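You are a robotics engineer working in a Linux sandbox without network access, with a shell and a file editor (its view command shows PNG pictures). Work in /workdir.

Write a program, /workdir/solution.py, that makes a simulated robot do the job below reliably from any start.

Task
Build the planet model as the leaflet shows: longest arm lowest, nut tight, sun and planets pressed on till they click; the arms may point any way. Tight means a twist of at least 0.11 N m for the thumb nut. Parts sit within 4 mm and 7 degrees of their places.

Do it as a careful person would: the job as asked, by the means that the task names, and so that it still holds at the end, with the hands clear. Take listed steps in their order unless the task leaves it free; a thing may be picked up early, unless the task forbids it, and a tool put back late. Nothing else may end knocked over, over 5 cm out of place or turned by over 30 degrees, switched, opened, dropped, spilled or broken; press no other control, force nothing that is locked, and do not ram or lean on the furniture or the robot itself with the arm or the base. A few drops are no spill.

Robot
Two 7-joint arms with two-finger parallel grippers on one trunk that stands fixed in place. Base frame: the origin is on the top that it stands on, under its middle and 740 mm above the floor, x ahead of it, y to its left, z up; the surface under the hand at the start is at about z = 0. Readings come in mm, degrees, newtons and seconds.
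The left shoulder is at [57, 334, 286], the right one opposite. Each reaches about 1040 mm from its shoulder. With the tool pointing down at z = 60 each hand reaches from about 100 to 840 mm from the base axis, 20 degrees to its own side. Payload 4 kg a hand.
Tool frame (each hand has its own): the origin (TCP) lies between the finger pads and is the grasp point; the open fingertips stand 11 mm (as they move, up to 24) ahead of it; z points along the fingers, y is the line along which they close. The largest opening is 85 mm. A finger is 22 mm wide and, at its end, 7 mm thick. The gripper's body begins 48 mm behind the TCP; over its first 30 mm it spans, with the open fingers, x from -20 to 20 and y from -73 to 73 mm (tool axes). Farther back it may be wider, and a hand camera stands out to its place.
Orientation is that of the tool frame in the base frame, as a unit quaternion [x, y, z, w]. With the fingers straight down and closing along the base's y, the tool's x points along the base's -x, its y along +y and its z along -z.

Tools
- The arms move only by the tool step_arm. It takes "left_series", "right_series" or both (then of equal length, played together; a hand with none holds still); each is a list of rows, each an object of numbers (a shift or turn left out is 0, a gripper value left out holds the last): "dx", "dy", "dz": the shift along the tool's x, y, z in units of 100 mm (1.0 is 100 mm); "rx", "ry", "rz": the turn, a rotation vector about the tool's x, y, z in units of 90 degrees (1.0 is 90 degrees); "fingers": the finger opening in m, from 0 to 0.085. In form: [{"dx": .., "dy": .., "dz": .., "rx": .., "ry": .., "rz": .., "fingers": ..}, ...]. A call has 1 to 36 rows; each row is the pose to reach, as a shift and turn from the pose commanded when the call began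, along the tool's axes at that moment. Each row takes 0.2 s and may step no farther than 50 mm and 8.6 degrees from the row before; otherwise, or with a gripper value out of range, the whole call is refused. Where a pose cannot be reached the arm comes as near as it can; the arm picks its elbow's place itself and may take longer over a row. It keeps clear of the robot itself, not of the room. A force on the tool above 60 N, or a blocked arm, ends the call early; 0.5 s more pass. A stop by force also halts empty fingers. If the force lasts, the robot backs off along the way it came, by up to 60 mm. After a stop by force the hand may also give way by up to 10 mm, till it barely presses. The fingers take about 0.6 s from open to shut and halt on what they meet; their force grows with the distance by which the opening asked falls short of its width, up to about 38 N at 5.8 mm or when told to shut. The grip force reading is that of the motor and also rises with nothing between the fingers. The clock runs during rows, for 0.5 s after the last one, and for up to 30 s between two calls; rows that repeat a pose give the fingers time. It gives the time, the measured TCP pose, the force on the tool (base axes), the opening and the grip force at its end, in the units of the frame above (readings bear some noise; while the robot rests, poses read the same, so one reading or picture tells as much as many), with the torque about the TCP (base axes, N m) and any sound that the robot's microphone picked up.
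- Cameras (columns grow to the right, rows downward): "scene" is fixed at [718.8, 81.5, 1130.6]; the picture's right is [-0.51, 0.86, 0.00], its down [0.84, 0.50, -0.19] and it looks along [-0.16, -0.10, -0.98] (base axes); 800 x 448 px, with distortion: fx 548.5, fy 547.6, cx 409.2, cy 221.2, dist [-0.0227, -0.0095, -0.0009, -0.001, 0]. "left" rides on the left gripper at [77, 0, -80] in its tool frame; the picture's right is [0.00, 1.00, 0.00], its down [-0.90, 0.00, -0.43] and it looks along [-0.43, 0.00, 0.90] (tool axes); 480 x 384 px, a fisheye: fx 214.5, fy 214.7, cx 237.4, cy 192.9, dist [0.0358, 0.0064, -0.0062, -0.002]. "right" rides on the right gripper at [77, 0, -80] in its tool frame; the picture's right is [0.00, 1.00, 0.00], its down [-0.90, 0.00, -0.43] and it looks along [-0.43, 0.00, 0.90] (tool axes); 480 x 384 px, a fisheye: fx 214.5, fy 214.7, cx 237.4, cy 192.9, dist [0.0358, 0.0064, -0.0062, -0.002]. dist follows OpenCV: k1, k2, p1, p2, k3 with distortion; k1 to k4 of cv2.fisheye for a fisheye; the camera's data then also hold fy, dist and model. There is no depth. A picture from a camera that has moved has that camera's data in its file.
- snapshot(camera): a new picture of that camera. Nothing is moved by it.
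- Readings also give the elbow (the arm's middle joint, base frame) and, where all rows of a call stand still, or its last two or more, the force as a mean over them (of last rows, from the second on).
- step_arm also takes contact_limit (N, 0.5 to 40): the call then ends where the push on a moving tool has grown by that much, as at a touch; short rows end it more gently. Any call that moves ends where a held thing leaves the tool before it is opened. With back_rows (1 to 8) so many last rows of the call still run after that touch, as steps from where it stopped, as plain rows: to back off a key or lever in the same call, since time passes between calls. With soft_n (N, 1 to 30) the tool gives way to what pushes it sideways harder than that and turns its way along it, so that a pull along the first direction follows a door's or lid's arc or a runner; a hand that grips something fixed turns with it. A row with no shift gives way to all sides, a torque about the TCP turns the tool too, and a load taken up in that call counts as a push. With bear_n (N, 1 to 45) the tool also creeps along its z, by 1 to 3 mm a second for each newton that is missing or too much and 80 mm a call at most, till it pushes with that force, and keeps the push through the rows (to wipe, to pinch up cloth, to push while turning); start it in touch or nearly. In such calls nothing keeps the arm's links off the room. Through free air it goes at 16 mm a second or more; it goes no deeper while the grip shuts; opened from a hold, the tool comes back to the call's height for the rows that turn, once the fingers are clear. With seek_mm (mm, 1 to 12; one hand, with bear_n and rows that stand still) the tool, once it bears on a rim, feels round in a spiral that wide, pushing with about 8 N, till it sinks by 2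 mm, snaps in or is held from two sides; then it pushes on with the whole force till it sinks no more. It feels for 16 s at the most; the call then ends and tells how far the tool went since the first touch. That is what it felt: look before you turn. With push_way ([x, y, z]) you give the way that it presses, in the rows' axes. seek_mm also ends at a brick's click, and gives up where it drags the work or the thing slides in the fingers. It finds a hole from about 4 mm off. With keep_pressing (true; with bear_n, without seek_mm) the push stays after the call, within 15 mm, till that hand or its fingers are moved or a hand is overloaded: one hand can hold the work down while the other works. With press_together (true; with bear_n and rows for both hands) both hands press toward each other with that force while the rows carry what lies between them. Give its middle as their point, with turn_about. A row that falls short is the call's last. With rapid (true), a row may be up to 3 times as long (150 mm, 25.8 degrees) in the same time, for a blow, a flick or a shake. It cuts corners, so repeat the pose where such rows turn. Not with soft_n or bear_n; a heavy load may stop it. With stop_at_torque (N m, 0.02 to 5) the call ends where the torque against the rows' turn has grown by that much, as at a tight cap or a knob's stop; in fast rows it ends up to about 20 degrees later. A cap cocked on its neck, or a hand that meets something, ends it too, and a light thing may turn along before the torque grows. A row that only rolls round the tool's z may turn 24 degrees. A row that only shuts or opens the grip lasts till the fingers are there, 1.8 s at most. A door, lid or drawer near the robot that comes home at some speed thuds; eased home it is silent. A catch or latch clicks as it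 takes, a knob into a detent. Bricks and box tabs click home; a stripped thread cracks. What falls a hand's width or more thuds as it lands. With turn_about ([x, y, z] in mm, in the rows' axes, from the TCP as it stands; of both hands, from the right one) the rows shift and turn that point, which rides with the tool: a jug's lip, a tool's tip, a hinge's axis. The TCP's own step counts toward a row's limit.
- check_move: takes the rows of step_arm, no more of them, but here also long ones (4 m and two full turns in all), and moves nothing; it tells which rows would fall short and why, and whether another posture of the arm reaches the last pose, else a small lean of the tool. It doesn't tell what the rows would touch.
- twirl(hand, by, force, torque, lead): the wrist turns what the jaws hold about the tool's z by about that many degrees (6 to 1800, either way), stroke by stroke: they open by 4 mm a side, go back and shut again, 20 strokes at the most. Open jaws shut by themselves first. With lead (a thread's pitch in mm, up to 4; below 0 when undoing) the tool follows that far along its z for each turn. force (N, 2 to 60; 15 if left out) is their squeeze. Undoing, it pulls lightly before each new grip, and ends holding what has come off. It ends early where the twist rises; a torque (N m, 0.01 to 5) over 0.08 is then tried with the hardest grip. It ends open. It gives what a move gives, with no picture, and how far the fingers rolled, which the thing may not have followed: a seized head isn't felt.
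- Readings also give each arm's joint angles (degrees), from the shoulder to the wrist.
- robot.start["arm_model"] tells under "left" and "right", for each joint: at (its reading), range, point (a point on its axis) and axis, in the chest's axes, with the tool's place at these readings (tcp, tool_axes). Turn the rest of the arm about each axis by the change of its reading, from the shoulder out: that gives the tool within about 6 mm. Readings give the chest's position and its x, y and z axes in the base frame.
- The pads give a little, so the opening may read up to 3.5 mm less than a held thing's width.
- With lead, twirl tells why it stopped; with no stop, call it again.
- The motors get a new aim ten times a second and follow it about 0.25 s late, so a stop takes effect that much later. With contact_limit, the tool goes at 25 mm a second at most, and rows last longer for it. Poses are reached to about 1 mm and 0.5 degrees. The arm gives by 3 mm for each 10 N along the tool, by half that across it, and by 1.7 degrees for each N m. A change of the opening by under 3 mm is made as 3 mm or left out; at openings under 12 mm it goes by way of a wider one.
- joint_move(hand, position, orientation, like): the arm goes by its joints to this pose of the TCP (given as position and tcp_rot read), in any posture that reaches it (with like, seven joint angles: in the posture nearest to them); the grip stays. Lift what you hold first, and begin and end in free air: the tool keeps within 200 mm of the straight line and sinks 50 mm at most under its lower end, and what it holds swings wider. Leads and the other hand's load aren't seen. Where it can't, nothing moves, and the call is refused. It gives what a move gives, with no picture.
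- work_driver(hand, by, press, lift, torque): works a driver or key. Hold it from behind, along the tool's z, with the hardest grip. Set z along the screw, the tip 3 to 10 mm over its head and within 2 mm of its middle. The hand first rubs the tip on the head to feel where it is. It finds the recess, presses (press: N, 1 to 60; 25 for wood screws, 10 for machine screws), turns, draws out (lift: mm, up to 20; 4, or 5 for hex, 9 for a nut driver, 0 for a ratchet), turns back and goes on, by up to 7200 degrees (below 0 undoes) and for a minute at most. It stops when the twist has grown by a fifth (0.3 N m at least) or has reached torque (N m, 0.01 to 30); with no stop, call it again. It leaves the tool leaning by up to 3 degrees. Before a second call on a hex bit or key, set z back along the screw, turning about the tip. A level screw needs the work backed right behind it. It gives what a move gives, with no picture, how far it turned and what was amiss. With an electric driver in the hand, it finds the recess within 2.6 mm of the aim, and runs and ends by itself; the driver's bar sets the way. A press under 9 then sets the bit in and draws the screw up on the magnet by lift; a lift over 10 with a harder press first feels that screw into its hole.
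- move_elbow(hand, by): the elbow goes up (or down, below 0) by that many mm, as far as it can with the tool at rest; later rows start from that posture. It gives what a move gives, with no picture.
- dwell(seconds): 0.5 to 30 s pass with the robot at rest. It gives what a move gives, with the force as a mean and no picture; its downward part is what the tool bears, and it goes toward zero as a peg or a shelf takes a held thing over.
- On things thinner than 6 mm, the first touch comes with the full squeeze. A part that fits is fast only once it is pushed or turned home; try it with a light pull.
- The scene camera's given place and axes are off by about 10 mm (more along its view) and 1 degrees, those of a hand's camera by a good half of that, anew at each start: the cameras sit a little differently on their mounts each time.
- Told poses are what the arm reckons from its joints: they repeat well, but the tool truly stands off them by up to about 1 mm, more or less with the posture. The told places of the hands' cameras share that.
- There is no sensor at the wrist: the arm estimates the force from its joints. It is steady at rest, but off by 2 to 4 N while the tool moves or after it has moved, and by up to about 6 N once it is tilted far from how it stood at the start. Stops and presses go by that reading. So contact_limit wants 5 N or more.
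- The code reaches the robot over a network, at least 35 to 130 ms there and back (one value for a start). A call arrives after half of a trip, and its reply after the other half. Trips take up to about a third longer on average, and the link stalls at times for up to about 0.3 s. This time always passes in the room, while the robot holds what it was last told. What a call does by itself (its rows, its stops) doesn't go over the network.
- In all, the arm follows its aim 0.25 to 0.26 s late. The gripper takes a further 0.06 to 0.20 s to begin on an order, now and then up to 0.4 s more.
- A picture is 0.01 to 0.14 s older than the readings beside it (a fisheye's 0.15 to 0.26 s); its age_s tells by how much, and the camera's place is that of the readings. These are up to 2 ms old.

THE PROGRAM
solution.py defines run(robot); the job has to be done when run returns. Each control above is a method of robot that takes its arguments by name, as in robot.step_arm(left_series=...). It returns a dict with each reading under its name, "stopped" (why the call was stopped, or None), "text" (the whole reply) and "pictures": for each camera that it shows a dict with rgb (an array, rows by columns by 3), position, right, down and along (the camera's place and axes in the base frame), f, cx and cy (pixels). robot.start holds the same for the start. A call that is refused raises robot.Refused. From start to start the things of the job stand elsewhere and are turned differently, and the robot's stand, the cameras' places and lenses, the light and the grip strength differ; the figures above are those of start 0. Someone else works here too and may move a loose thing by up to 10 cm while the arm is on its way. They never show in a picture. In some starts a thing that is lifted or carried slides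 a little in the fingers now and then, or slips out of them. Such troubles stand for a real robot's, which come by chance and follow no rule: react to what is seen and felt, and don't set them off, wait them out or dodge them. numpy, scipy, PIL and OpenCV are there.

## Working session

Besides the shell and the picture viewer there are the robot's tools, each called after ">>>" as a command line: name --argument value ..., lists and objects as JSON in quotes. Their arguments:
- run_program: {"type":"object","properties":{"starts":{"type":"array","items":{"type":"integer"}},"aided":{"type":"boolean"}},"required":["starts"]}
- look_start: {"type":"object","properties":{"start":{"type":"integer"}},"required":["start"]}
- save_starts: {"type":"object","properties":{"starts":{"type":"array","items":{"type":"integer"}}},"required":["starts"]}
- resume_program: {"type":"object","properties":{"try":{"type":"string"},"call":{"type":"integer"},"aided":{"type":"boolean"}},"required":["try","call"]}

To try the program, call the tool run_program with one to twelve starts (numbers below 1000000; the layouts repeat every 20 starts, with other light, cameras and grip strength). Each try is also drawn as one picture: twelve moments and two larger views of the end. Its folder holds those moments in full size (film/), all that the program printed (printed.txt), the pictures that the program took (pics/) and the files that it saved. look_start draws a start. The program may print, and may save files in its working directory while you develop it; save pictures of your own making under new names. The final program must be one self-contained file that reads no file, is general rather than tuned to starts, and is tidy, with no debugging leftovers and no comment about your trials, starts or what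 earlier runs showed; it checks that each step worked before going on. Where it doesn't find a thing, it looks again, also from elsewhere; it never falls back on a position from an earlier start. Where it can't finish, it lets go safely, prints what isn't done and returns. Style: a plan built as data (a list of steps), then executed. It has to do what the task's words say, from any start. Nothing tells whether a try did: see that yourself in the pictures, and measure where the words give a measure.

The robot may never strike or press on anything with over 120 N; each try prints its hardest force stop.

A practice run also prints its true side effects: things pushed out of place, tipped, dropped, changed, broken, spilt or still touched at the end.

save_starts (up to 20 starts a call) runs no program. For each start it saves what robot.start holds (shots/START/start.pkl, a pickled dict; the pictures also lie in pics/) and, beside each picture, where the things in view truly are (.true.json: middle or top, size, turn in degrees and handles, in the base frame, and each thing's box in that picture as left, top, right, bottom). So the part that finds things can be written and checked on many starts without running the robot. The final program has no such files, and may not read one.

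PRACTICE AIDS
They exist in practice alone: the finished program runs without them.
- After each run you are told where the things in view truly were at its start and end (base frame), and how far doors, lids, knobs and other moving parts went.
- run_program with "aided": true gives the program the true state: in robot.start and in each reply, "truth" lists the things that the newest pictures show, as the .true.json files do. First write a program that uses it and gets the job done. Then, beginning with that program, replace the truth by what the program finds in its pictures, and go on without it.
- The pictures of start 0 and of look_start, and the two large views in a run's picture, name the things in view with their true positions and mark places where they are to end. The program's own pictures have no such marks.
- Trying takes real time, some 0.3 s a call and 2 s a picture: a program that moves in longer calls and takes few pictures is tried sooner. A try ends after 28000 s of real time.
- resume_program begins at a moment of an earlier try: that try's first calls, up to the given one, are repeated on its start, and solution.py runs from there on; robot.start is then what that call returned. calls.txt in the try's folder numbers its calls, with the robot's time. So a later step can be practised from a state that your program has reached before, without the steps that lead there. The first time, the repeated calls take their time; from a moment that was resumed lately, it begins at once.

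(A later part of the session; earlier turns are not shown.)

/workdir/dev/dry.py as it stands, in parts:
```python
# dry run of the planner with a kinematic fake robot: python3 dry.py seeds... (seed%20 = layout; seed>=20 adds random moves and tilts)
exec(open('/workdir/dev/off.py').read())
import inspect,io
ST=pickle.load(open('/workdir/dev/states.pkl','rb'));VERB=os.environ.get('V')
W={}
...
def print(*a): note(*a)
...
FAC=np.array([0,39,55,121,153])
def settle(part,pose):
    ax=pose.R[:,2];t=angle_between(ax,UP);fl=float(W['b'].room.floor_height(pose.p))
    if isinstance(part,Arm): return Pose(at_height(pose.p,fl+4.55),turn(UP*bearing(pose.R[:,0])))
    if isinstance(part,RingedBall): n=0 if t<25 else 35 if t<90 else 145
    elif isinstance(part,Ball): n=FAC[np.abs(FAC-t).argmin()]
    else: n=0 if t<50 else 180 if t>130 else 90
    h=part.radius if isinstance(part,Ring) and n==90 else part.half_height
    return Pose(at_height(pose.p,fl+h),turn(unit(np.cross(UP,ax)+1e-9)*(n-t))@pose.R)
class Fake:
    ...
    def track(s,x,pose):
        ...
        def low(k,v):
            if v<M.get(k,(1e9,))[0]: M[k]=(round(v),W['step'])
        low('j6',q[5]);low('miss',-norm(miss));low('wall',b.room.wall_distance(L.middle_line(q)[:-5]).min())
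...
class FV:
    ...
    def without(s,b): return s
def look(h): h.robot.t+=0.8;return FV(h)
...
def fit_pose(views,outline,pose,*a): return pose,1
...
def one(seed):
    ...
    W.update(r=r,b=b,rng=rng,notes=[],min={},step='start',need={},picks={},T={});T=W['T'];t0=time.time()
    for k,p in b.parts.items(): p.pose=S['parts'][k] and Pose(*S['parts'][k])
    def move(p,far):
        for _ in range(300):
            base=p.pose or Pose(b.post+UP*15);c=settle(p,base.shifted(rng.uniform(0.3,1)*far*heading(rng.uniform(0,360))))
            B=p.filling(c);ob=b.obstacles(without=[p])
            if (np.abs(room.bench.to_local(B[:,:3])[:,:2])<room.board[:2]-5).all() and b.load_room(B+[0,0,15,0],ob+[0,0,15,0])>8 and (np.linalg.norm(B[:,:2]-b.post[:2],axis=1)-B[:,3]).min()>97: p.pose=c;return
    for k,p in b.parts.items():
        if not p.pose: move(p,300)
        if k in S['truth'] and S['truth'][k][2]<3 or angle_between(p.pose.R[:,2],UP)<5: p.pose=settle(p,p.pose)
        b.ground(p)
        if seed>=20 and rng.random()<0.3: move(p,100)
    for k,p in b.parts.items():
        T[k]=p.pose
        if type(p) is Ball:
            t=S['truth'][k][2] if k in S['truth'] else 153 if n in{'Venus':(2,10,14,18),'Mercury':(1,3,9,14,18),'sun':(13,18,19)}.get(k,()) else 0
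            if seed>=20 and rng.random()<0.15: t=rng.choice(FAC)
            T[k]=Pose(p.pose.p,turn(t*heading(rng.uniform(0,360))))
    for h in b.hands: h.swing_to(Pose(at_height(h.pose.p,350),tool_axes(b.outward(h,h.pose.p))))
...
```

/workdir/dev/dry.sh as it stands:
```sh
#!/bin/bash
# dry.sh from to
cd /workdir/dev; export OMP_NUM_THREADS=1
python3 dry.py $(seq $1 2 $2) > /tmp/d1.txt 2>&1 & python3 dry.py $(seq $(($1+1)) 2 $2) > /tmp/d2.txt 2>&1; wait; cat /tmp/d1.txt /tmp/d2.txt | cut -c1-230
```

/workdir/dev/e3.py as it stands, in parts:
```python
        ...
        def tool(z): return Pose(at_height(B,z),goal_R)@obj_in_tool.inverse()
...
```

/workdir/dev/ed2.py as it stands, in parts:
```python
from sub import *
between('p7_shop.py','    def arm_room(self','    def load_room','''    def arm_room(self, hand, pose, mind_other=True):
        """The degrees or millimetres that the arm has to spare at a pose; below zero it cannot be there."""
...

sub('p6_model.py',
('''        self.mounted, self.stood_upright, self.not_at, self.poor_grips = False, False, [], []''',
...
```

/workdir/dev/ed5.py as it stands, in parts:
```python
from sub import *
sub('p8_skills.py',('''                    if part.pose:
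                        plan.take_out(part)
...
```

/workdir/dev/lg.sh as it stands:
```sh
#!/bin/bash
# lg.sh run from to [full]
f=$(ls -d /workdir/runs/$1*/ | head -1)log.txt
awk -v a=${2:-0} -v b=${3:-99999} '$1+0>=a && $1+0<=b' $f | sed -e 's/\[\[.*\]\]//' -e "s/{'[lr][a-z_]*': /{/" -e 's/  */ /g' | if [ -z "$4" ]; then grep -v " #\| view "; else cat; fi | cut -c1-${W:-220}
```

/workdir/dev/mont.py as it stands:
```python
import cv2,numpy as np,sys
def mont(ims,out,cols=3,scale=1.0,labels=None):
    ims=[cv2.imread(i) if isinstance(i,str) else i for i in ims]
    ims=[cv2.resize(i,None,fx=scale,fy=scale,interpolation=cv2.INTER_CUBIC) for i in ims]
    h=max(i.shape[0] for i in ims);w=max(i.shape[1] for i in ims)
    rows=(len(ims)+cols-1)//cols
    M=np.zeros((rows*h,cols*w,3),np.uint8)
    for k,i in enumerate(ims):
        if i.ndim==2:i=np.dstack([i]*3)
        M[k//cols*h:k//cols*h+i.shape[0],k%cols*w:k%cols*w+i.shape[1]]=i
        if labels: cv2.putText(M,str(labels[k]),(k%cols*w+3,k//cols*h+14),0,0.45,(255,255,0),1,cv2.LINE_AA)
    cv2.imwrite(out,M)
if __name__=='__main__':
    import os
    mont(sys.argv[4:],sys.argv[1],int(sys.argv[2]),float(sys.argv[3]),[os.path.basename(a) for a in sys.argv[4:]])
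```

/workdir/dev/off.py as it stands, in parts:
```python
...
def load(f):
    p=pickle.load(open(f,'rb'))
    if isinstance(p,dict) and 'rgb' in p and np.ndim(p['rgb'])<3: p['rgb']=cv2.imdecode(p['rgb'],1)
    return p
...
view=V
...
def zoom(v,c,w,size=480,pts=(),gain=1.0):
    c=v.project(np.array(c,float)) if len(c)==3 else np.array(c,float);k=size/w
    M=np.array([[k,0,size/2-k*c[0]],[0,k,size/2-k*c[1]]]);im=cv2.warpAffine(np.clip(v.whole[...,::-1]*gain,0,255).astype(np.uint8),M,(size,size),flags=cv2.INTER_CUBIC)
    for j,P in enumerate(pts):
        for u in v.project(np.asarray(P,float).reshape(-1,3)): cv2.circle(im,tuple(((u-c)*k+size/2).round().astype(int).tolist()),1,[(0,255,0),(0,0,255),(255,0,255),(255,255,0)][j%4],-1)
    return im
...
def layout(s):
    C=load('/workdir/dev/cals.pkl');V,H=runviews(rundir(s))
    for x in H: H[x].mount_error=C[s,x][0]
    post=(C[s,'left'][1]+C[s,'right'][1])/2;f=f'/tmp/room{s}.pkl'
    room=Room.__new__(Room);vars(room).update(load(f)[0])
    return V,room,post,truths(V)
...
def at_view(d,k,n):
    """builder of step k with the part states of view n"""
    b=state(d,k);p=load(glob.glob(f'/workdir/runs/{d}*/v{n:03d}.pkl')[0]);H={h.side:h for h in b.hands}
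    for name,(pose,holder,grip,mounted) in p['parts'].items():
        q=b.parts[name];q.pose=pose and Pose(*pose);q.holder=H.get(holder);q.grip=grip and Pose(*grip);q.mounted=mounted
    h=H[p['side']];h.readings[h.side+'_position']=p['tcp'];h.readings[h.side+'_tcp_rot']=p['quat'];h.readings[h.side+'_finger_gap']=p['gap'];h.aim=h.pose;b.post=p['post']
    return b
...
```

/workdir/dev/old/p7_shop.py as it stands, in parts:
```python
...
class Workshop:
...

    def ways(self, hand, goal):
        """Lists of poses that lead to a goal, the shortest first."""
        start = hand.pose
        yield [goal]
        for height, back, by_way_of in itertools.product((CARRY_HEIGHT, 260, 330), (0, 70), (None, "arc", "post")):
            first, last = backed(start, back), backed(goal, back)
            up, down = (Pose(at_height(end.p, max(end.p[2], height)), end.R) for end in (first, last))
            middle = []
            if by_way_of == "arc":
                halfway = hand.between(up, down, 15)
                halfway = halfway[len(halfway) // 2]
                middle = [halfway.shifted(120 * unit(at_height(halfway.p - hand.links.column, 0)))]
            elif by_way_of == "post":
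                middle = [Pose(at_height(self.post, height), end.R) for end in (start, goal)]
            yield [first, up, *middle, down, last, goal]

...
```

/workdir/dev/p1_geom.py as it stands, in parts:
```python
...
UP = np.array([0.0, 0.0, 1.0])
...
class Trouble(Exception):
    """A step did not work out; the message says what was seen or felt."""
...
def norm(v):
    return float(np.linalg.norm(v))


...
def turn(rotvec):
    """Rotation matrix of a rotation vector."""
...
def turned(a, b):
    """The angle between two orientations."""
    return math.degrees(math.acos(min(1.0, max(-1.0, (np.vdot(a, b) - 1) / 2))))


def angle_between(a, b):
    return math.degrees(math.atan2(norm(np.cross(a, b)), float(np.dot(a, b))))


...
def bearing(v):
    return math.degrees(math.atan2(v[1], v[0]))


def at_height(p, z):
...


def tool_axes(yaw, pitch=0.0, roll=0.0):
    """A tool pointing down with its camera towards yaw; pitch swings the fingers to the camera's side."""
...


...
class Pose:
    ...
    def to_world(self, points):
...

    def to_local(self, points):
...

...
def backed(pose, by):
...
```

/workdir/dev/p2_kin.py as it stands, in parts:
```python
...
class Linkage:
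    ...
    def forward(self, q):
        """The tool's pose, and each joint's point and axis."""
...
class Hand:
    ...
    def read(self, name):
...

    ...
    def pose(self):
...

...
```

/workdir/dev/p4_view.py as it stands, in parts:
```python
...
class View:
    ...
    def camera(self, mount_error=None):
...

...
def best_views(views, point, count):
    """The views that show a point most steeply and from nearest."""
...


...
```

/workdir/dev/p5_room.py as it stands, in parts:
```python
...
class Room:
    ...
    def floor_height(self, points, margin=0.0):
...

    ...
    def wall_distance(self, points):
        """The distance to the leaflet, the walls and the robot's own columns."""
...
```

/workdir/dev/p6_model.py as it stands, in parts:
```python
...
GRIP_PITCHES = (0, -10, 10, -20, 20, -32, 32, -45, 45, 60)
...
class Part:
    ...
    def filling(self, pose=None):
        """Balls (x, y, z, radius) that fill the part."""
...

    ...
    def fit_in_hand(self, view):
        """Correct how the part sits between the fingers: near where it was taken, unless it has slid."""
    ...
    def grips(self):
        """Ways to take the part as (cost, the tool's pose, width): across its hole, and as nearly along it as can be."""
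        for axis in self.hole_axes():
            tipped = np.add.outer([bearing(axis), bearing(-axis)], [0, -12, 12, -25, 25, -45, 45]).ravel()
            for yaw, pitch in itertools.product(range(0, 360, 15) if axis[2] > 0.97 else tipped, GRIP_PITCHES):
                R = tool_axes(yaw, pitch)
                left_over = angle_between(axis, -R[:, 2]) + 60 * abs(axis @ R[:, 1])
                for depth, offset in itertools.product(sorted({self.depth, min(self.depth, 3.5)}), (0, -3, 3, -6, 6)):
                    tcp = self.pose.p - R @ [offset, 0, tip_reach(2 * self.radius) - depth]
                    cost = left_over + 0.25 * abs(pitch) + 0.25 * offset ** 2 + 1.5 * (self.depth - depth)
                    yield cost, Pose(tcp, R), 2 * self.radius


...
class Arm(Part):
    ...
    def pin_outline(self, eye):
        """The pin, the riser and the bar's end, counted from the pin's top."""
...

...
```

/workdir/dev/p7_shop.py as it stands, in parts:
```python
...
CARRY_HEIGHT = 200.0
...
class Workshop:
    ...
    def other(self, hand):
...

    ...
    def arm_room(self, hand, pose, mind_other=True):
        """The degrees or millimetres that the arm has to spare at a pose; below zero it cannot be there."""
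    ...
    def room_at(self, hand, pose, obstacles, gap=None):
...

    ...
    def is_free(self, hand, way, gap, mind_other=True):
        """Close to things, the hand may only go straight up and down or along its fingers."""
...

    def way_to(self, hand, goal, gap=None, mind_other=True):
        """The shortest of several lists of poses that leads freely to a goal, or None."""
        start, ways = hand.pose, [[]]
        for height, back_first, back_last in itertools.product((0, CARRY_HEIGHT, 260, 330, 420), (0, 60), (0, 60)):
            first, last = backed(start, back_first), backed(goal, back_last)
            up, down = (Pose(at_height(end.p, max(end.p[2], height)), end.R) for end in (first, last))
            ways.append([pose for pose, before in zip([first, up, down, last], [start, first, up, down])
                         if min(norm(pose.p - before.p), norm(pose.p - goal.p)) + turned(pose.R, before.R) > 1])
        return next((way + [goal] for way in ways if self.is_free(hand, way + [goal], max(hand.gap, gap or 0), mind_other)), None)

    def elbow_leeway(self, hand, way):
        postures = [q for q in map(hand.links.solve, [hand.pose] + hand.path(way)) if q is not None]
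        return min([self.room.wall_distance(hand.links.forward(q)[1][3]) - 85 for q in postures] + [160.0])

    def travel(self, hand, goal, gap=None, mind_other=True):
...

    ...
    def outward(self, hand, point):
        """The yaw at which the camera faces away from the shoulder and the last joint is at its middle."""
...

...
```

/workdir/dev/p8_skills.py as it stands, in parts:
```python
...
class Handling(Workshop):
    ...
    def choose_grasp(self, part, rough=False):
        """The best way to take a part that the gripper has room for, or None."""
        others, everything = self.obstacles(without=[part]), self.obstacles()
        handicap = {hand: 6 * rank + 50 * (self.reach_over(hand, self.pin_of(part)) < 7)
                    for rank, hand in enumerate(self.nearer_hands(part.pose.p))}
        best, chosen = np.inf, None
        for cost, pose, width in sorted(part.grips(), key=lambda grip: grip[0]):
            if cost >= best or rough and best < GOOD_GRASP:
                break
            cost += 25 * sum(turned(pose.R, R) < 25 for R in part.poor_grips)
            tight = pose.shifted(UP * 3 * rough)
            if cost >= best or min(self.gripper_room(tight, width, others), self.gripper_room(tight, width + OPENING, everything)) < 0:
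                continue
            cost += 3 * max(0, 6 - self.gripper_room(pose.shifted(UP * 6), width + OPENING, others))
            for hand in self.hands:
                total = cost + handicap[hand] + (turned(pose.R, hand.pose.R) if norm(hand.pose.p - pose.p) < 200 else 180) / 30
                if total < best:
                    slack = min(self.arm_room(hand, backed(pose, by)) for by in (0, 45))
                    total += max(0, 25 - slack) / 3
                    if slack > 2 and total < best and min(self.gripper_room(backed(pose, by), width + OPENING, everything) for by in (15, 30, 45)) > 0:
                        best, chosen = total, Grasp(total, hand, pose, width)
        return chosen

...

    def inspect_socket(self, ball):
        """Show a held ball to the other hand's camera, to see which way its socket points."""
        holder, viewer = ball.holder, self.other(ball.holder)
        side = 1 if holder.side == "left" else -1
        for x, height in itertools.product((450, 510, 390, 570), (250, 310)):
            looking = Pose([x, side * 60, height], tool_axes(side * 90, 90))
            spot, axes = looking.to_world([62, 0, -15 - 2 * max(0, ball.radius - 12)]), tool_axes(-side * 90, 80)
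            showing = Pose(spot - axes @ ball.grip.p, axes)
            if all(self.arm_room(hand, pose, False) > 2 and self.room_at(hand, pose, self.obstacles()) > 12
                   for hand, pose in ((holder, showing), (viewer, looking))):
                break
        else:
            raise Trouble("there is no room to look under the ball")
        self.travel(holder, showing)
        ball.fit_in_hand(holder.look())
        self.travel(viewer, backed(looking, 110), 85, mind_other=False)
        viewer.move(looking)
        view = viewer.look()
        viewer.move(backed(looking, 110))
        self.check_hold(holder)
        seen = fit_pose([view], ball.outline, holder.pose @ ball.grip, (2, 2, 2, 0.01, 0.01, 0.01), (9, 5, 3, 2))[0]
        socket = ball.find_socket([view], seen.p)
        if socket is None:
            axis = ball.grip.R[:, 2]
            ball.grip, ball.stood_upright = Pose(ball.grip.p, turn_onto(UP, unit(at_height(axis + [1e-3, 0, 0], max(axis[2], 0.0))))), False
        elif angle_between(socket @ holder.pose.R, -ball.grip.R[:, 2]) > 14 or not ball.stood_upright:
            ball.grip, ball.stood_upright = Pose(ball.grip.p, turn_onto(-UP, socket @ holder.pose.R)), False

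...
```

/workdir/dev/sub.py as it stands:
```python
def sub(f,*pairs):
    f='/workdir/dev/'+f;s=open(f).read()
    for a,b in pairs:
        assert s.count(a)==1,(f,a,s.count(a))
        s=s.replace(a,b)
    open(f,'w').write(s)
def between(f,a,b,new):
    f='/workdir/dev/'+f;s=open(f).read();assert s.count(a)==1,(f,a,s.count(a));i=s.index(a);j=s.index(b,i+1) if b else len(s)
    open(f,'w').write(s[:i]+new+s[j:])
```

```bash
cd /workdir/dev; cat > t4.py <<'E'
exec(open('/workdir/dev/off.py').read())
ST=pickle.load(open('states.pkl','rb'));ims=[]
for s in range(20):
    S=ST[s];B=Pose(*S['room']['bench']);o=[]
    for n,P in S['parts'].items():
        if P and (np.abs(B.to_local(P[0])[:2])>S['room']['board'][:2]-6).any(): o.append((n,B.to_local(P[0]).round().astype(int).tolist(),'T' if n in S['truth'] else '?'))
    print(s,S['room']['board'][:2].round(),o)
for s,n in((9,'Mercury'),(15,'nut'),(1,'Mercury'),(14,'Mercury'),(10,'Venus'),(19,'Mercury'),(16,'nut'),(18,'Mercury')):
    V,room,post,T=layout(s);p=ST[s]['parts'][n][0];v=best_views(V,p,1)[0];im=zoom(v,p,70,300,[p]);cv2.putText(im,f'{s} {n}',(5,20),0,0.6,(0,255,255),1);ims.append(im)
cv2.imwrite('/tmp/m.png',np.vstack([np.hstack(ims[:4]),np.hstack(ims[4:])]))
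E
python3 t4.py
```

```text
0 [155. 399.] [('Mercury arm', [161, -74, 11], 'T'), ('Mars', [-186, -63, 8], 'T'), ('collar', [27, 413, 9], 'T')]
1 [156. 400.] [('Mars arm', [43, -440, 6], 'T'), ('Venus arm', [-282, 237, 4], 'T'), ('Mars', [-153, -4, 15], 'T'), ('Mercury', [-375, -634, 8], '?')]
2 [155. 398.] [('Saturn arm', [-88, -446, 6], 'T'), ('Mars arm', [110, -451, 11], 'T'), ('Venus arm', [-138, 394, 12], 'T'), ('sun', [153, -44, 31], '?'), ('Uranus', [-25, 425, 10], 'T'), ('Venus', [194, 261, 7], '?'), ('collar', [166, 200, 10], 'T')]
3 [157. 402.] [('Saturn arm', [-36, -422, 12], 'T'), ('Venus arm', [-231, 300, 4], 'T'), ('Mercury', [190, 258, 6], '?')]
4 [155. 400.] [('Saturn arm', [9, -441, 3], 'T'), ('Earth arm', [-265, 240, 5], 'T'), ('Mercury arm', [161, -136, 12], 'T'), ('Jupiter', [154, 4, 23], 'T'), ('Earth', [-215, 143, 7], 'T'), ('nut', [159, 77, 10], '?'), ('Mercury', [155, 310, 14], '?')]
5 [156. 400.] [('Mars arm', [80, -439, 8], 'T'), ('Neptune', [-154, 254, 18], 'T'), ('Saturn', [-166, 47, 12], 'T')]
6 [156. 401.] [('Venus arm', [-175, 357, 11], 'T'), ('Mercury arm', [160, 42, 11], 'T'), ('Mars', [-283, 265, 8], 'T'), ('nut', [171, 236, 5], '?')]
7 [156. 400.] [('Mercury arm', [156, -63, 12], 'T'), ('Neptune', [-208, 285, 10], 'T'), ('Uranus', [181, 84, 10], 'T'), ('Mercury', [-18, 408, 8], '?')]
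8 [156. 399.] [('Saturn arm', [-5, -439, 6], 'T'), ('Venus arm', [-166, 308, 11], 'T'), ('Earth', [-164, -31, 7], 'T'), ('nut', [151, 82, 12], '?'), ('Mercury', [151, 362, 15], '?')]
9 [156. 400.] [('Earth arm', [-154, 70, 13], 'T'), ('Mercury arm', [156, 67, 14], 'T'), ('sun', [151, 337, 31], '?'), ('Uranus', [-8, 426, 11], 'T'), ('Earth', [-264, 261, 9], 'T'), ('Mercury', [166, 241, 7], '?')]
10 [155. 400.] [('Saturn arm', [-45, -403, 13], 'T'), ('Mars arm', [110, -441, 8], 'T'), ('Neptune', [-187, 152, 8], 'T'), ('Venus', [108, 428, 12], '?')]
11 [156. 400.] [('Saturn arm', [-47, -440, 4], 'T'), ('Venus arm', [-175, 354, 10], 'T'), ('Mercury arm', [155, -193, 13], 'T'), ('Uranus', [88, 400, 18], 'T'), ('Saturn', [-173, 261, 9], 'T'), ('collar', [167, 228, 11], 'T')]
12 [155. 400.] [('Jupiter arm', [162, -282, 10], 'T'), ('Mars arm', [85, -444, 5], 'T'), ('Venus arm', [-223, 222, 4], 'T'), ('Mercury arm', [157, -144, 13], 'T'), ('Saturn', [-255, 321, 13], 'T')]
13 [156. 400.] [('Mars arm', [14, -447, 5], 'T'), ('Earth arm', [-162, 64, 10], 'T'), ('sun', [206, -32, 24], '?'), ('Earth', [-196, 241, 9], 'T')]
14 [156. 399.] [('Mercury arm', [160, -229, 13], 'T'), ('Neptune', [-236, 296, 10], 'T'), ('Earth', [-178, 56, 7], 'T'), ('Venus', [-44, 436, 9], '?'), ('Mercury', [-343, -629, 7], '?')]
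15 [156. 399.] [('Mars arm', [100, -398, 14], 'T'), ('Earth arm', [-150, 40, 15], 'T'), ('Uranus', [181, 32, 10], 'T'), ('Saturn', [-294, 264, 8], 'T'), ('Mars', [-203, 262, 7], 'T'), ('nut', [156, 84, 14], '?')]
16 [156. 400.] [('Mars arm', [102, -451, 5], 'T'), ('Jupiter', [51, 439, 16], 'T'), ('Earth', [-275, 260, 7], 'T')]
17 [155. 399.] [('Saturn', [-152, 65, 21], 'T'), ('Mars', [-214, 289, 6], 'T')]
18 [156. 399.] [('Neptune arm', [-173, -258, 11], 'T'), ('Saturn arm', [54, -440, 6], 'T'), ('Mercury arm', [158, -122, 9], 'T'), ('sun', [19, 489, 23], '?'), ('Saturn', [-286, 308, 14], 'T'), ('Mars', [-201, 231, 3], 'T'), ('Earth', [-74, 394, 17], 'T'), ('Venus', [182, 266, 10], '?'), ('collar', [170, 222, 7], 'T'), ('Mercury', [187, 174, 7], '?')]
19 [156. 401.] [('Saturn arm', [-23, -412, 13], 'T'), ('sun', [100, 479, 24], '?'), ('Neptune', [-201, 290, 13], 'T'), ('Uranus', [17, 429, 12], 'T'), ('collar', [160, 209, 10], 'T')]
```

View /tmp/m.png

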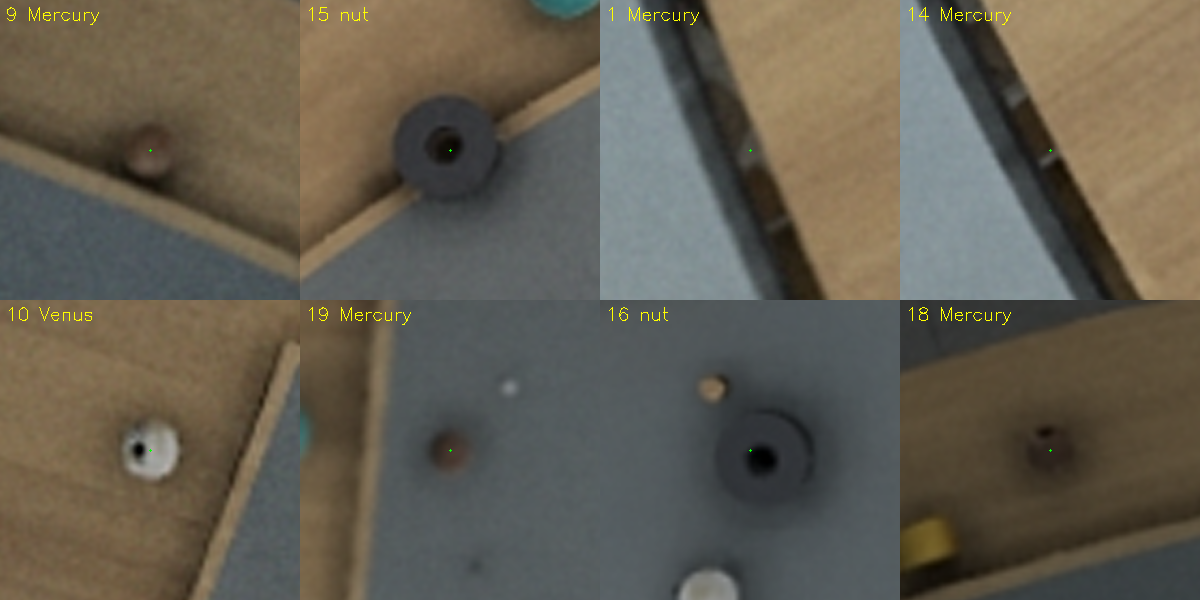

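```bash
cd /workdir/dev; cat > ed6.py <<'E'
from sub import *
sub('p6_model.py',('''            tipped = np.add.outer([bearing(axis), bearing(-axis)], [0, -12, 12, -25, 25, -45, 45]).ravel()
            for yaw, pitch in itertools.product(range(0, 360, 15) if axis[2] > 0.97 else tipped, GRIP_PITCHES):
''','''            for yaw, pitch in itertools.product([*range(0, 360, 15), bearing(axis), bearing(-axis)], GRIP_PITCHES):
'''))
between('p7_shop.py','    def way_to(','    def elbow_leeway','''    def ways(self, hand, goal):
        """Lists of poses that lead to a goal: straight, by way of more and more height, and by way of the post."""
        yield [goal]
        start, heights = hand.pose, (130, CARRY_HEIGHT, 260, 330, 420)
        for detour, height, back_first, back_last in itertools.product((False, True), heights, (0, 60), (0, 60)):
            first, last = backed(start, back_first), backed(goal, back_last)
            up, down = (Pose(at_height(end.p, max(end.p[2], height)), end.R) for end in (first, last))
            way = [first, up] + [Pose(at_height(self.post, height), tool_axes(self.outward(hand, self.post)))] * detour + [down, last]
            yield [pose for pose, before in zip(way, [start] + way)
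                   if min(norm(pose.p - before.p), norm(pose.p - goal.p)) + turned(pose.R, before.R) > 1] + [goal]

    def way_to(self, hand, goal, gap=None, mind_other=True):
        return next((way for way in self.ways(hand, goal) if self.is_free(hand, way, max(hand.gap, gap or 0), mind_other)), None)

''')
sub('p7_shop.py',("if min(norm(pose.p - before.p), norm(pose.p - goal.p)) + turned(pose.R, before.R) > 1] + [goal]","if all(norm(pose.p - twin.p) + turned(pose.R, twin.R) > 1 for twin in (before, goal))] + [goal]"))
sub('dry.py',("""        if not p.pose: move(p,300)
""","""        if p.pose and p.pose.p[0]<0: p.pose=None
        if not p.pose: move(p,300)
"""),("p.pose=settle(p,p.pose)\n","p.pose=settle(p,p.pose,p.pose.p[2]-p.half_height>4)\n"),
("def settle(part,pose):\n    ax=pose.R[:,2];t=angle_between(ax,UP);fl=float(W['b'].room.floor_height(pose.p))","def settle(part,pose,up=False):\n    ax=pose.R[:,2];t=angle_between(ax,UP);fl=float(W['b'].room.floor_height(pose.p,4*up))"))
E
python3 ed6.py; ./dry.sh 0 19
```

```text
0 OK t1447 cpu28 {} j6=16(stock) miss=0(end) wall=87(sun) arms=106(sun)
2 OK t1752 cpu60 {'Venus': 4, 'Uranus': 3} j6=16(Venus arm) miss=0(end) wall=87(Uranus) arms=106(sun)
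4 OK t1449 cpu30 {} j6=15(stock) miss=0(end) wall=74(Earth arm) arms=103(sun)
6 OK t1522 cpu33 {} j6=15(stock) miss=0(end) wall=46(stock) arms=106(sun)
8 OK t1545 cpu33 {'Earth': 3} j6=16(stock) miss=0(end) wall=87(sun) arms=105(sun)
10 OK t1499 cpu39 {'Venus': 3} j6=15(Venus arm) miss=0(end) wall=70(Venus) arms=103(sun)
12 OK t1377 cpu29 {} j6=11(Uranus arm) miss=0(end) wall=71(Venus arm) arms=103(sun)
14 FAIL t812 cpu43 {} j6=16(stock) miss=0(end) wall=56(stock) arms=169(Mars arm)
       [Mercury]   the left hand has no free way to [450.  50. 250.]
16 OK t1666 cpu50 {'nut': 2, 'Jupiter': 3} j6=16(stock) miss=0(end) wall=55(Jupiter) arms=105(sun)
18 OK t1834 cpu63 {'collar': 2, 'Mercury': 3, 'Venus': 3, 'sun': 3} j6=16(stock) miss=0(end) wall=64(Saturn) arms=106(sun)
       [Mercury]   the left hand has no free way to [424. 224.  53.]
       [sun]   the left hand has no free way to [521. 476.  80.]
1 OK t1784 cpu70 {'Mercury': 6} j6=1(Mercury) miss=0(end) wall=57(stock) arms=105(sun)
       [Mercury]   the right hand has no free way to [ 383. -256.   53.]
3 OK t1652 cpu47 {'Mercury': 4} j6=13(Uranus arm) miss=0(end) wall=86(Neptune) arms=105(sun)
5 OK t1520 cpu32 {} j6=14(stock) miss=0(end) wall=74(stock) arms=106(sun)
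7 OK t1426 cpu34 {} j6=16(stock) miss=0(end) wall=55(stock) arms=105(sun)
9 OK t1766 cpu62 {'Mercury': 4, 'Uranus': 3} j6=14(Mercury) miss=0(end) wall=56(stock) arms=106(sun)
11 OK t1388 cpu28 {} j6=16(stock) miss=0(end) wall=87(Jupiter) arms=105(sun)
13 OK t1470 cpu34 {'sun': 3} j6=-1(sun) miss=0(end) wall=86(Uranus arm) arms=105(sun)
15 OK t1708 cpu66 {'Uranus': 4} j6=15(stock) miss=0(end) wall=57(Uranus) arms=103(sun)
       [Uranus]   the left hand has no free way to [412. 348.  53.]
17 OK t1424 cpu30 {} j6=16(stock) miss=0(end) wall=73(Mars) arms=106(sun)
19 OK t1496 cpu33 {'sun': 3} j6=11(Neptune arm) miss=0(end) wall=87(sun) arms=106(sun)
```

```bash
cd /workdir/dev; cat > ed7.py <<'E'
from sub import *
sub('p7_shop.py',('''        for detour, height, back_first, back_last in itertools.product((False, True), heights, (0, 60), (0, 60)):
            first, last = backed(start, back_first), backed(goal, back_last)
            up, down = (Pose(at_height(end.p, max(end.p[2], height)), end.R) for end in (first, last))
            way = [first, up] + [Pose(at_height(self.post, height), tool_axes(self.outward(hand, self.post)))] * detour + [down, last]
''','''        for detour, height, back_first, back_last in itertools.product((False, True), heights, (0, 60), (0, 60, 100)):
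            first, last = backed(start, back_first), backed(goal, back_last)
            up, down = (Pose(at_height(end.p, max(end.p[2], height)), end.R) for end in (first, last))
            over_post = Pose(at_height(self.post, height), tool_axes(self.outward(hand, self.post)))
            way = [first, up] + [over_post] * detour + [down] * (back_last < 100) + [last]
'''),
('''        return min([self.room.wall_distance(hand.links.forward(q)[1][3]) - 85 for q in postures] + [160.0])
''','''        from_walls = [self.room.wall_distance(hand.links.forward(q)[1][3]) - 85 for q in postures]
        from_flipping = [5 * (q[5] - 10) for q in postures if q[5] * math.cos(math.radians(q[4])) < 12]
        return min(from_walls + from_flipping + [160.0])
'''),('''    def elbow_leeway(self, hand, way):
''','''    def elbow_leeway(self, hand, way):
        """How far the elbow may swing out on a way without coming near a wall or straightening the wrist."""
'''))
between('p8_skills.py','    def inspect_socket(','        ball.fit_in_hand(holder.look())','''    def showing_poses(self, ball):
        """Poses in which the hands face each other, with a held ball before the free hand's camera."""
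        holder, viewer = ball.holder, self.other(ball.holder)
        side, obstacles = np.sign(holder.links.column[1]), self.obstacles()
        for y, x, height in itertools.product((0, -80, 80), (450, 510, 390, 570), (250, 310, 370)):
            frame = Pose((x, y, height), turn([0, 25, 0]))
            looking, axes = frame @ Pose((0, side * 60, 0), tool_axes(side * 90, 90)), frame.R @ tool_axes(-side * 90, 80)
            showing = Pose(looking.to_world([62, 0, -15 - 2 * max(0, ball.radius - 12)]) - axes @ ball.grip.p, axes)
            if (all(self.arm_room(hand, pose, False) > 8 and self.room_at(hand, pose, obstacles, 85 * (hand is viewer) or None) > 15
                    for hand, pose in ((holder, showing), (viewer, looking), (viewer, backed(looking, 110))))
                    and self.way_to(holder, showing) and self.way_to(viewer, backed(looking, 110), 85, False)):
                return showing, looking
        raise Trouble(f"there is no room to look under {ball.name}")

    def inspect_socket(self, ball):
        """Show a held ball to the other hand's camera, to see which way its socket points."""
        holder, viewer = ball.holder, self.other(ball.holder)
        showing, looking = self.showing_poses(ball)
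        self.travel(holder, showing)
''')
sub('p8_skills.py',('self.room_at(hand, pose, obstacles, 85 * (hand is viewer) or None) > 15\n                    for hand, pose in ((holder, showing), (viewer, looking), (viewer, backed(looking, 110))))',
'self.room_at(hand, pose, obstacles, gap) > 15\n                    for hand, pose, gap in ((holder, showing, None), (viewer, looking, 85), (viewer, backed(looking, 110), 85)))'))
sub('dry.py',("if v<M.get(k,(1e9,))[0]: M[k]=(round(v),W['step'])","if v<M.get(k,(1e9,))[0]: M[k]=(round(v),W['step']+(str(pose.p.round())+str(q.round())+x[0] if k in os.environ.get('K','') else ''))"))
E
python3 ed7.py; K=wall ./dry.sh 0 19
```

```text
0 OK t1424 cpu29 {} j6=16(stock) miss=0(end) wall=87(Earth[433.  83. 281.][-20.  45. -17. 112. -69.  81. 118.]l) arms=107(sun)
2 OK t1727 cpu66 {'Venus': 4, 'Uranus': 3} j6=16(Venus arm) miss=0(end) wall=87(Uranus[524. -97. 248.][-18.  44. -15. 105. -72.  72. 127.]r) arms=107(sun)
4 OK t1422 cpu30 {} j6=15(stock) miss=0(end) wall=79(Earth arm[203. 350.  27.][  77.   64.    8.   54.  -21.   58. -113.]r) arms=105(sun)
6 OK t1498 cpu37 {} j6=15(stock) miss=0(end) wall=46(stock[ 183. -413.  330.][  9. -27.  22. 120.  10.  86.  28.]r) arms=107(sun)
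8 OK t1538 cpu37 {'Earth': 3} j6=16(stock) miss=0(end) wall=87(Mercury[510. 188. 152.][-13.  44. -18.  85. -23.  70. -24.]l) arms=107(sun)
10 OK t1461 cpu48 {'Venus': 3} j6=15(Venus arm) miss=0(end) wall=70(Venus[ 587. -199.   54.][-22.  66. -14.  81. -48.  67. 140.]r) arms=105(sun)
12 OK t1350 cpu34 {} j6=11(Uranus arm) miss=0(end) wall=71(Venus arm[226. 354.  87.][ 78.  69.   9.  29.  -8.  83. -77.]r) arms=105(sun)
14 OK t2159 cpu127 {'Mercury': 6, 'Venus': 4, 'Earth': 4} j6=4(Mercury) miss=0(end) wall=56(stock[  63. -136.  427.][ 34. -21. -31.  97. -11. 101.  24.]r) arms=107(sun)
       [Mercury]   the right hand has no free way to [ 384. -256.   53.]
16 OK t1620 cpu57 {'nut': 2, 'Jupiter': 3} j6=16(stock) miss=0(end) wall=56(stock[  61. -136.  427.][ 34. -21. -31.  97. -11. 101.  24.]r) arms=107(sun)
18 OK t1817 cpu71 {'collar': 2, 'Mercury': 3, 'Venus': 3, 'sun': 3} j6=16(stock) miss=0(end) wall=64(Saturn[244. 337.  95.][ 80.  66.  21.  36. -19.  81. -84.]r) arms=107(sun)
       [Mercury]   the left hand has no free way to [424. 224.  53.]
       [sun]   the left hand has no free way to [521. 476.  80.]
1 OK t1750 cpu74 {'Mercury': 6} j6=3(Mercury) miss=0(end) wall=57(stock[  61. -136.  427.][ 35. -20. -31.  97. -10. 101.  24.]r) arms=107(sun)
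       [Mercury]   the right hand has no free way to [ 383. -256.   53.]
3 OK t1589 cpu46 {'Mercury': 4} j6=13(Uranus arm) miss=0(end) wall=86(Neptune[366. 365.  38.][64. 72. -7. 31.  6. 67.  8.]r) arms=107(sun)
5 OK t1485 cpu34 {} j6=14(stock) miss=0(end) wall=74(stock[ 230. -315.  252.][ 37. -19.  22. 131.   8.  67. 119.]r) arms=107(sun)
7 OK t1402 cpu43 {} j6=16(stock) miss=0(end) wall=55(stock[  61. -136.  427.][ 34. -21. -31.  97. -11. 101.  24.]r) arms=107(sun)
9 OK t1738 cpu73 {'Mercury': 4, 'Uranus': 3} j6=16(Mercury) miss=0(end) wall=56(stock[  61. -136.  427.][ 34. -21. -31.  97. -11. 101.  24.]r) arms=107(sun)
11 OK t1375 cpu32 {} j6=16(stock) miss=0(end) wall=86(Earth[477.  61. 309.][-28.  45. -36. 106. -65.  67. 113.]l) arms=107(sun)
13 OK t1445 cpu39 {'sun': 3} j6=13(Uranus arm) miss=0(end) wall=87(Earth[429.  93. 286.][-26.  44. -25. 110. -63.  78. 111.]l) arms=107(sun)
15 OK t1679 cpu79 {'Uranus': 4} j6=15(stock) miss=0(end) wall=79(Mars[293. 343.  25.][ 69.  75.  -8.  28.   7.  78. -28.]r) arms=105(sun)
       [Uranus]   the left hand has no free way to [412. 348.  53.]
17 OK t1390 cpu33 {} j6=16(stock) miss=0(end) wall=73(Mars[247. 332.  90.][ 78.  65.  14.  38. -13.  78. -84.]r) arms=107(sun)
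19 OK t1486 cpu36 {'sun': 3} j6=11(Neptune arm) miss=0(end) wall=87(Uranus[433. -83. 281.][-19.  45. -16. 112. -69.  82. 119.]r) arms=107(sun)
```

```bash
cd /workdir/dev; cat > ed8.py <<'E'
from sub import *
sub('p8_skills.py',("slack = min(self.arm_room(hand, backed(pose, by)) for by in (0, 45))","slack = min(self.arm_room(hand, backed(pose, by)) for by in (0, 45, 145))"))
E
python3 ed8.py; export OMP_NUM_THREADS=1; V=1 python3 dry.py 14 | grep -A28 "press Mercury" > /tmp/a.txt & V=1 python3 dry.py 1 | grep -A12 "press Mercury"; wait; cat /tmp/a.txt
```

```text
724     press Mercury on
747     pick Mercury right cost 164 at [561. -40.  15.] tilt 153 lean 0 w15
810     pick Mercury right cost 104 at [ 356. -208.   15.] tilt 121 lean 60 w15
857     pick Mercury right cost 29 at [ 406. -208.   15.] tilt 39 lean 20 w15
914     pick Mercury right cost 4 at [ 406. -208.   15.] tilt 0 lean 0 w15
982     press Venus on
1003     pick Venus left cost 20 at [693.  28.  16.] tilt 0 lean 10 w17
1051     press Earth on
1063     pick Earth left cost 2 at [666. 336.  17.] tilt 0 lean 0 w19
1117     press Mars on
1142     pick Mars left cost 4 at [367.  95.  16.] tilt 0 lean 0 w16
1191     press Jupiter on
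1213     pick Jupiter left cost 19 at [771. 170.  23.] tilt 0 lean 10 w31
734     press Mercury on
749     pick Mercury right cost 147 at [ 414. -245.   15.] tilt 153 lean 20 w15
817     pick Mercury right cost 49 at [ 358. -258.   15.] tilt 121 lean 45 w15
889     pick Mercury right cost 40 at [ 383. -233.   15.] tilt 55 lean 60 w15
935     pick Mercury right cost 3 at [ 407. -208.   15.] tilt 0 lean 0 w15
996     press Venus on
1014     pick Venus left cost 161 at [755. 328.   8.] tilt 153 lean 0 w17
1094     pick Venus right cost 46 at [ 308. -258.   16.] tilt 121 lean 45 w17
1157     pick Venus right cost 43 at [ 383. -233.   16.] tilt 39 lean 45 w17
1210     pick Venus right cost 4 at [ 407. -208.   16.] tilt 0 lean 0 w17
1252     press Earth on
1279     pick Earth left cost 173 at [391. 154.   9.] tilt 153 lean 0 w19
1359     pick Earth right cost 93 at [ 358. -208.   17.] tilt 121 lean 60 w19
1404     pick Earth right cost 29 at [ 383. -233.   17.] tilt 39 lean 45 w19
1449     pick Earth right cost 3 at [ 407. -208.   17.] tilt 0 lean 0 w19
1500     press Mars on
1519     pick Mars left cost 2 at [684. 289.  16.] tilt 0 lean 0 w16
1581     press Jupiter on
1599     pick Jupiter left cost 2 at [567.  88.  23.] tilt 0 lean 0 w31
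1655     press Saturn on
1673     pick Saturn left cost 2 at [606. 168.  20.] tilt 0 lean 0 w40
1760     press Uranus on
1777     pick Uranus left cost 2 at [611.  51.  18.] tilt 0 lean 0 w21
1862     press Neptune on
1882     pick Neptune left cost 76 at [520. 365.  10.] tilt 0 lean 10 w21
1945     press the sun on
1976     pick sun left cost 7 at [668.  24.  32.] tilt 0 lean 0 w48
14 OK t2044 cpu133 {'Mercury': 4, 'Venus': 4, 'Earth': 4} j6=16(stock) miss=0(end) wall=56(stock) arms=107(sun)
```

```bash
cd /workdir/dev; export OMP_NUM_THREADS=1; (python3 dry.py $(seq 20 49) > /tmp/d3.txt 2>&1 &) ; grep -h "aim_ball.*->\|PRINT the pin" ../runs/031_start*/log.txt | sed 's/<[^>]*>//' | cut -c1-130; ./lg.sh 031_start2 0 9999 f | grep -B7 -A6 "> measure_arms" | grep "view\|measure_arms\|PRINT\|aim_ball" | cut -c1-150 | head -30
```

```text
1240   = aim_ball  Mercury  -> [516.63 -22.   115.75] [0.64 [ 1.5  -1.3  -0.25]] (0.3s)
1455   = aim_ball  Venus  -> [450.19 -66.85 115.87] [0.62 [ 0.47 -0.24 -0.13]] (0.2s)
1837   = aim_ball  Venus  -> [443.75 -59.75 115.93] [0.64 [ 0.57  1.66 -0.07]] (0.2s)
1914   = aim_ball  Earth  -> [481.4   52.64 115.81] [0.80 [ 0.8   0.93 -0.19]] (0.2s)
2001   = aim_ball  Mars  -> [398.    20.68 115.95] [0.71 [ 0.65  0.19 -0.05]] (0.2s)
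2094   = aim_ball  Jupiter  -> [ 487.34 -136.23  116.04] [0.80 [-0.07  0.76  0.04]] (0.3s)
2175   = aim_ball  Saturn  -> [553.16 109.78 115.98] [0.94 [ 1.11 -0.14 -0.02]] (0.2s)
2476   = aim_ball  Uranus  -> [ 390.63 -177.74  115.79] [0.80 [ 1.81  0.28 -0.21]] (0.2s)
2573   = aim_ball  Neptune  -> [514.48 181.66 115.99] [0.87 [-0.44  1.04 -0.01]] (0.2s)
1663   = aim_ball  Mercury  -> [458.28 -65.76 116.17] [0.51 [-1.6  -1.56  0.17]] (0.2s)
1792   = aim_ball  Mercury  -> [457.8  -59.95 115.75] [0.74 [ 0.19  3.63 -0.25]] (0.3s)
1867   = aim_ball  Venus  -> [522.93 -15.01 116.19] [0.83 [0.   4.44 0.19]] (0.2s)
1948   = aim_ball  Earth  -> [413.07  18.58 116.18] [0.75 [-0.93  1.41  0.18]] (0.2s)
2030   = aim_ball  Mars  -> [381.71 -54.53 115.92] [0.85 [ 0.22  0.57 -0.08]] (0.2s)
2110   = aim_ball  Jupiter  -> [ 476.11 -146.09  116.02] [0.79 [ 2.14 -0.42  0.02]] (0.2s)
2189   = aim_ball  Saturn  -> [337.37  41.2  116.34] [0.75 [-0.11  0.52  0.34]] (0.2s)
2282   = aim_ball  Uranus  -> [ 391.59 -191.5   115.81] [0.82 [ 1.01  0.93 -0.19]] (0.3s)
5380   = aim_ball  Neptune  -> [ 507.01 -229.41  115.69] [0.93 [ 1.49  2.22 -0.31]] (0.3s)
5679   = aim_ball  sun  -> [469.29 -29.67 140.  ] [0.98 1.00] (0.2s)
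882   = aim_ball  Mercury  -> [480.08 -56.82 115.97] [0.53 [ 0.64 -0.26 -0.03]] (0.2s)
966   = aim_ball  Venus  -> [512.76  22.82 116.04] [0.78 [-0.56  0.82  0.04]] (0.3s)
1206   = aim_ball  Earth  -> [439.37  39.91 116.26] [0.90 [-0.94 -0.76  0.26]] (0.2s)
1285   = aim_ball  Mars  -> [410.34 -80.51 115.75] [0.80 [-0.3   0.4  -0.25]] (0.2s)
1368   = aim_ball  Jupiter  -> [ 493.37 -135.92  116.09] [0.74 [-0.84 -0.23  0.09]] (0.3s)
1450   = aim_ball  Saturn  -> [338.7   29.54 116.14] [0.76 [0.45 1.26 0.14]] (0.2s)
1548   = aim_ball  Uranus  -> [ 415.12 -187.1   115.89] [0.78 [ 2.85  1.28 -0.11]] (0.2s)
1047 > measure_arms 
1049 view 122
1052 view 123
1052 = measure_arms -> None [80, -120, 60, -87, 152, 88, -122, 1] (0.2s)
1110 view 129
1112 view 130
1112 > measure_arms 
1124 view 131
1171 view 135
1173 view 136
1173 > measure_arms 
1788 view 182
1790 view 183
1790 > measure_arms 
1793 view 184
1796 view 185
1796 = measure_arms -> None [80, -120, 61, -86, 153, 89, -132, -15] (0.2s)
```

```bash
cd /workdir/dev; cat > t5.py <<'E'
exec(open('/workdir/dev/off.py').read())
ims=[]
for d,ns in(('031_start2',(129,130)),('031_start2',(135,136))):
    b=at_view(d,11,ns[1]);vs=[view(d,n) for n in ns];ball=b.parts['Mercury'];arm=b.parts['Mercury arm'];top=arm.pose.to_world(arm.pin)
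    others=b.obstacles(without=[arm]);others=others[others[:,2]>arm.seat+12]
    V2=[v.without(np.concatenate([others,ball.filling(v.tool@ball.grip)])) for v in vs]
    seen,q=fit_pose(V2,arm.pin_outline,Pose(top,arm.pose.R),(3,3,0.7,0.5,0.5,1),(8,5,3,1.5));print(q,seen.p-top,[t for t in vs[1].truth if 'arm' in t['name'] and t['size'][0]<70],bearing(arm.pose.R[:,0]))
    for v in V2:
        P0=Pose(top,arm.pose.R);v.whole=np.nan_to_num(v.rgb,nan=200);ims.append(zoom(v,top-UP*12,110,400,[seen.to_world(arm.pin_outline(seen.to_local(v.eye))[0])],1.3))
cv2.imwrite('/tmp/m.png',np.vstack([np.hstack(ims[:2]),np.hstack(ims[2:])]))
E
python3 t5.py
```

```text
0.49708753508120224 [ 0.6045586  -1.39260636  0.05938942] [{'name': 'planet arm', 'centre': [489.0, -21.0, 103.0], 'size': [67.0, 50.0, 24.0], 'yaw': -2.0, 'tilt': 0, 'foot_top_z': [91.0, 115.0]}] 1.0
0.4688573906460369 [ 1.29819628 -1.1570504  -0.22424632] [{'name': 'planet arm', 'centre': [489.0, -21.0, 103.0], 'size': [67.0, 50.0, 24.0], 'yaw': -2.0, 'tilt': 0, 'foot_top_z': [91.0, 115.0]}] 1.0
```

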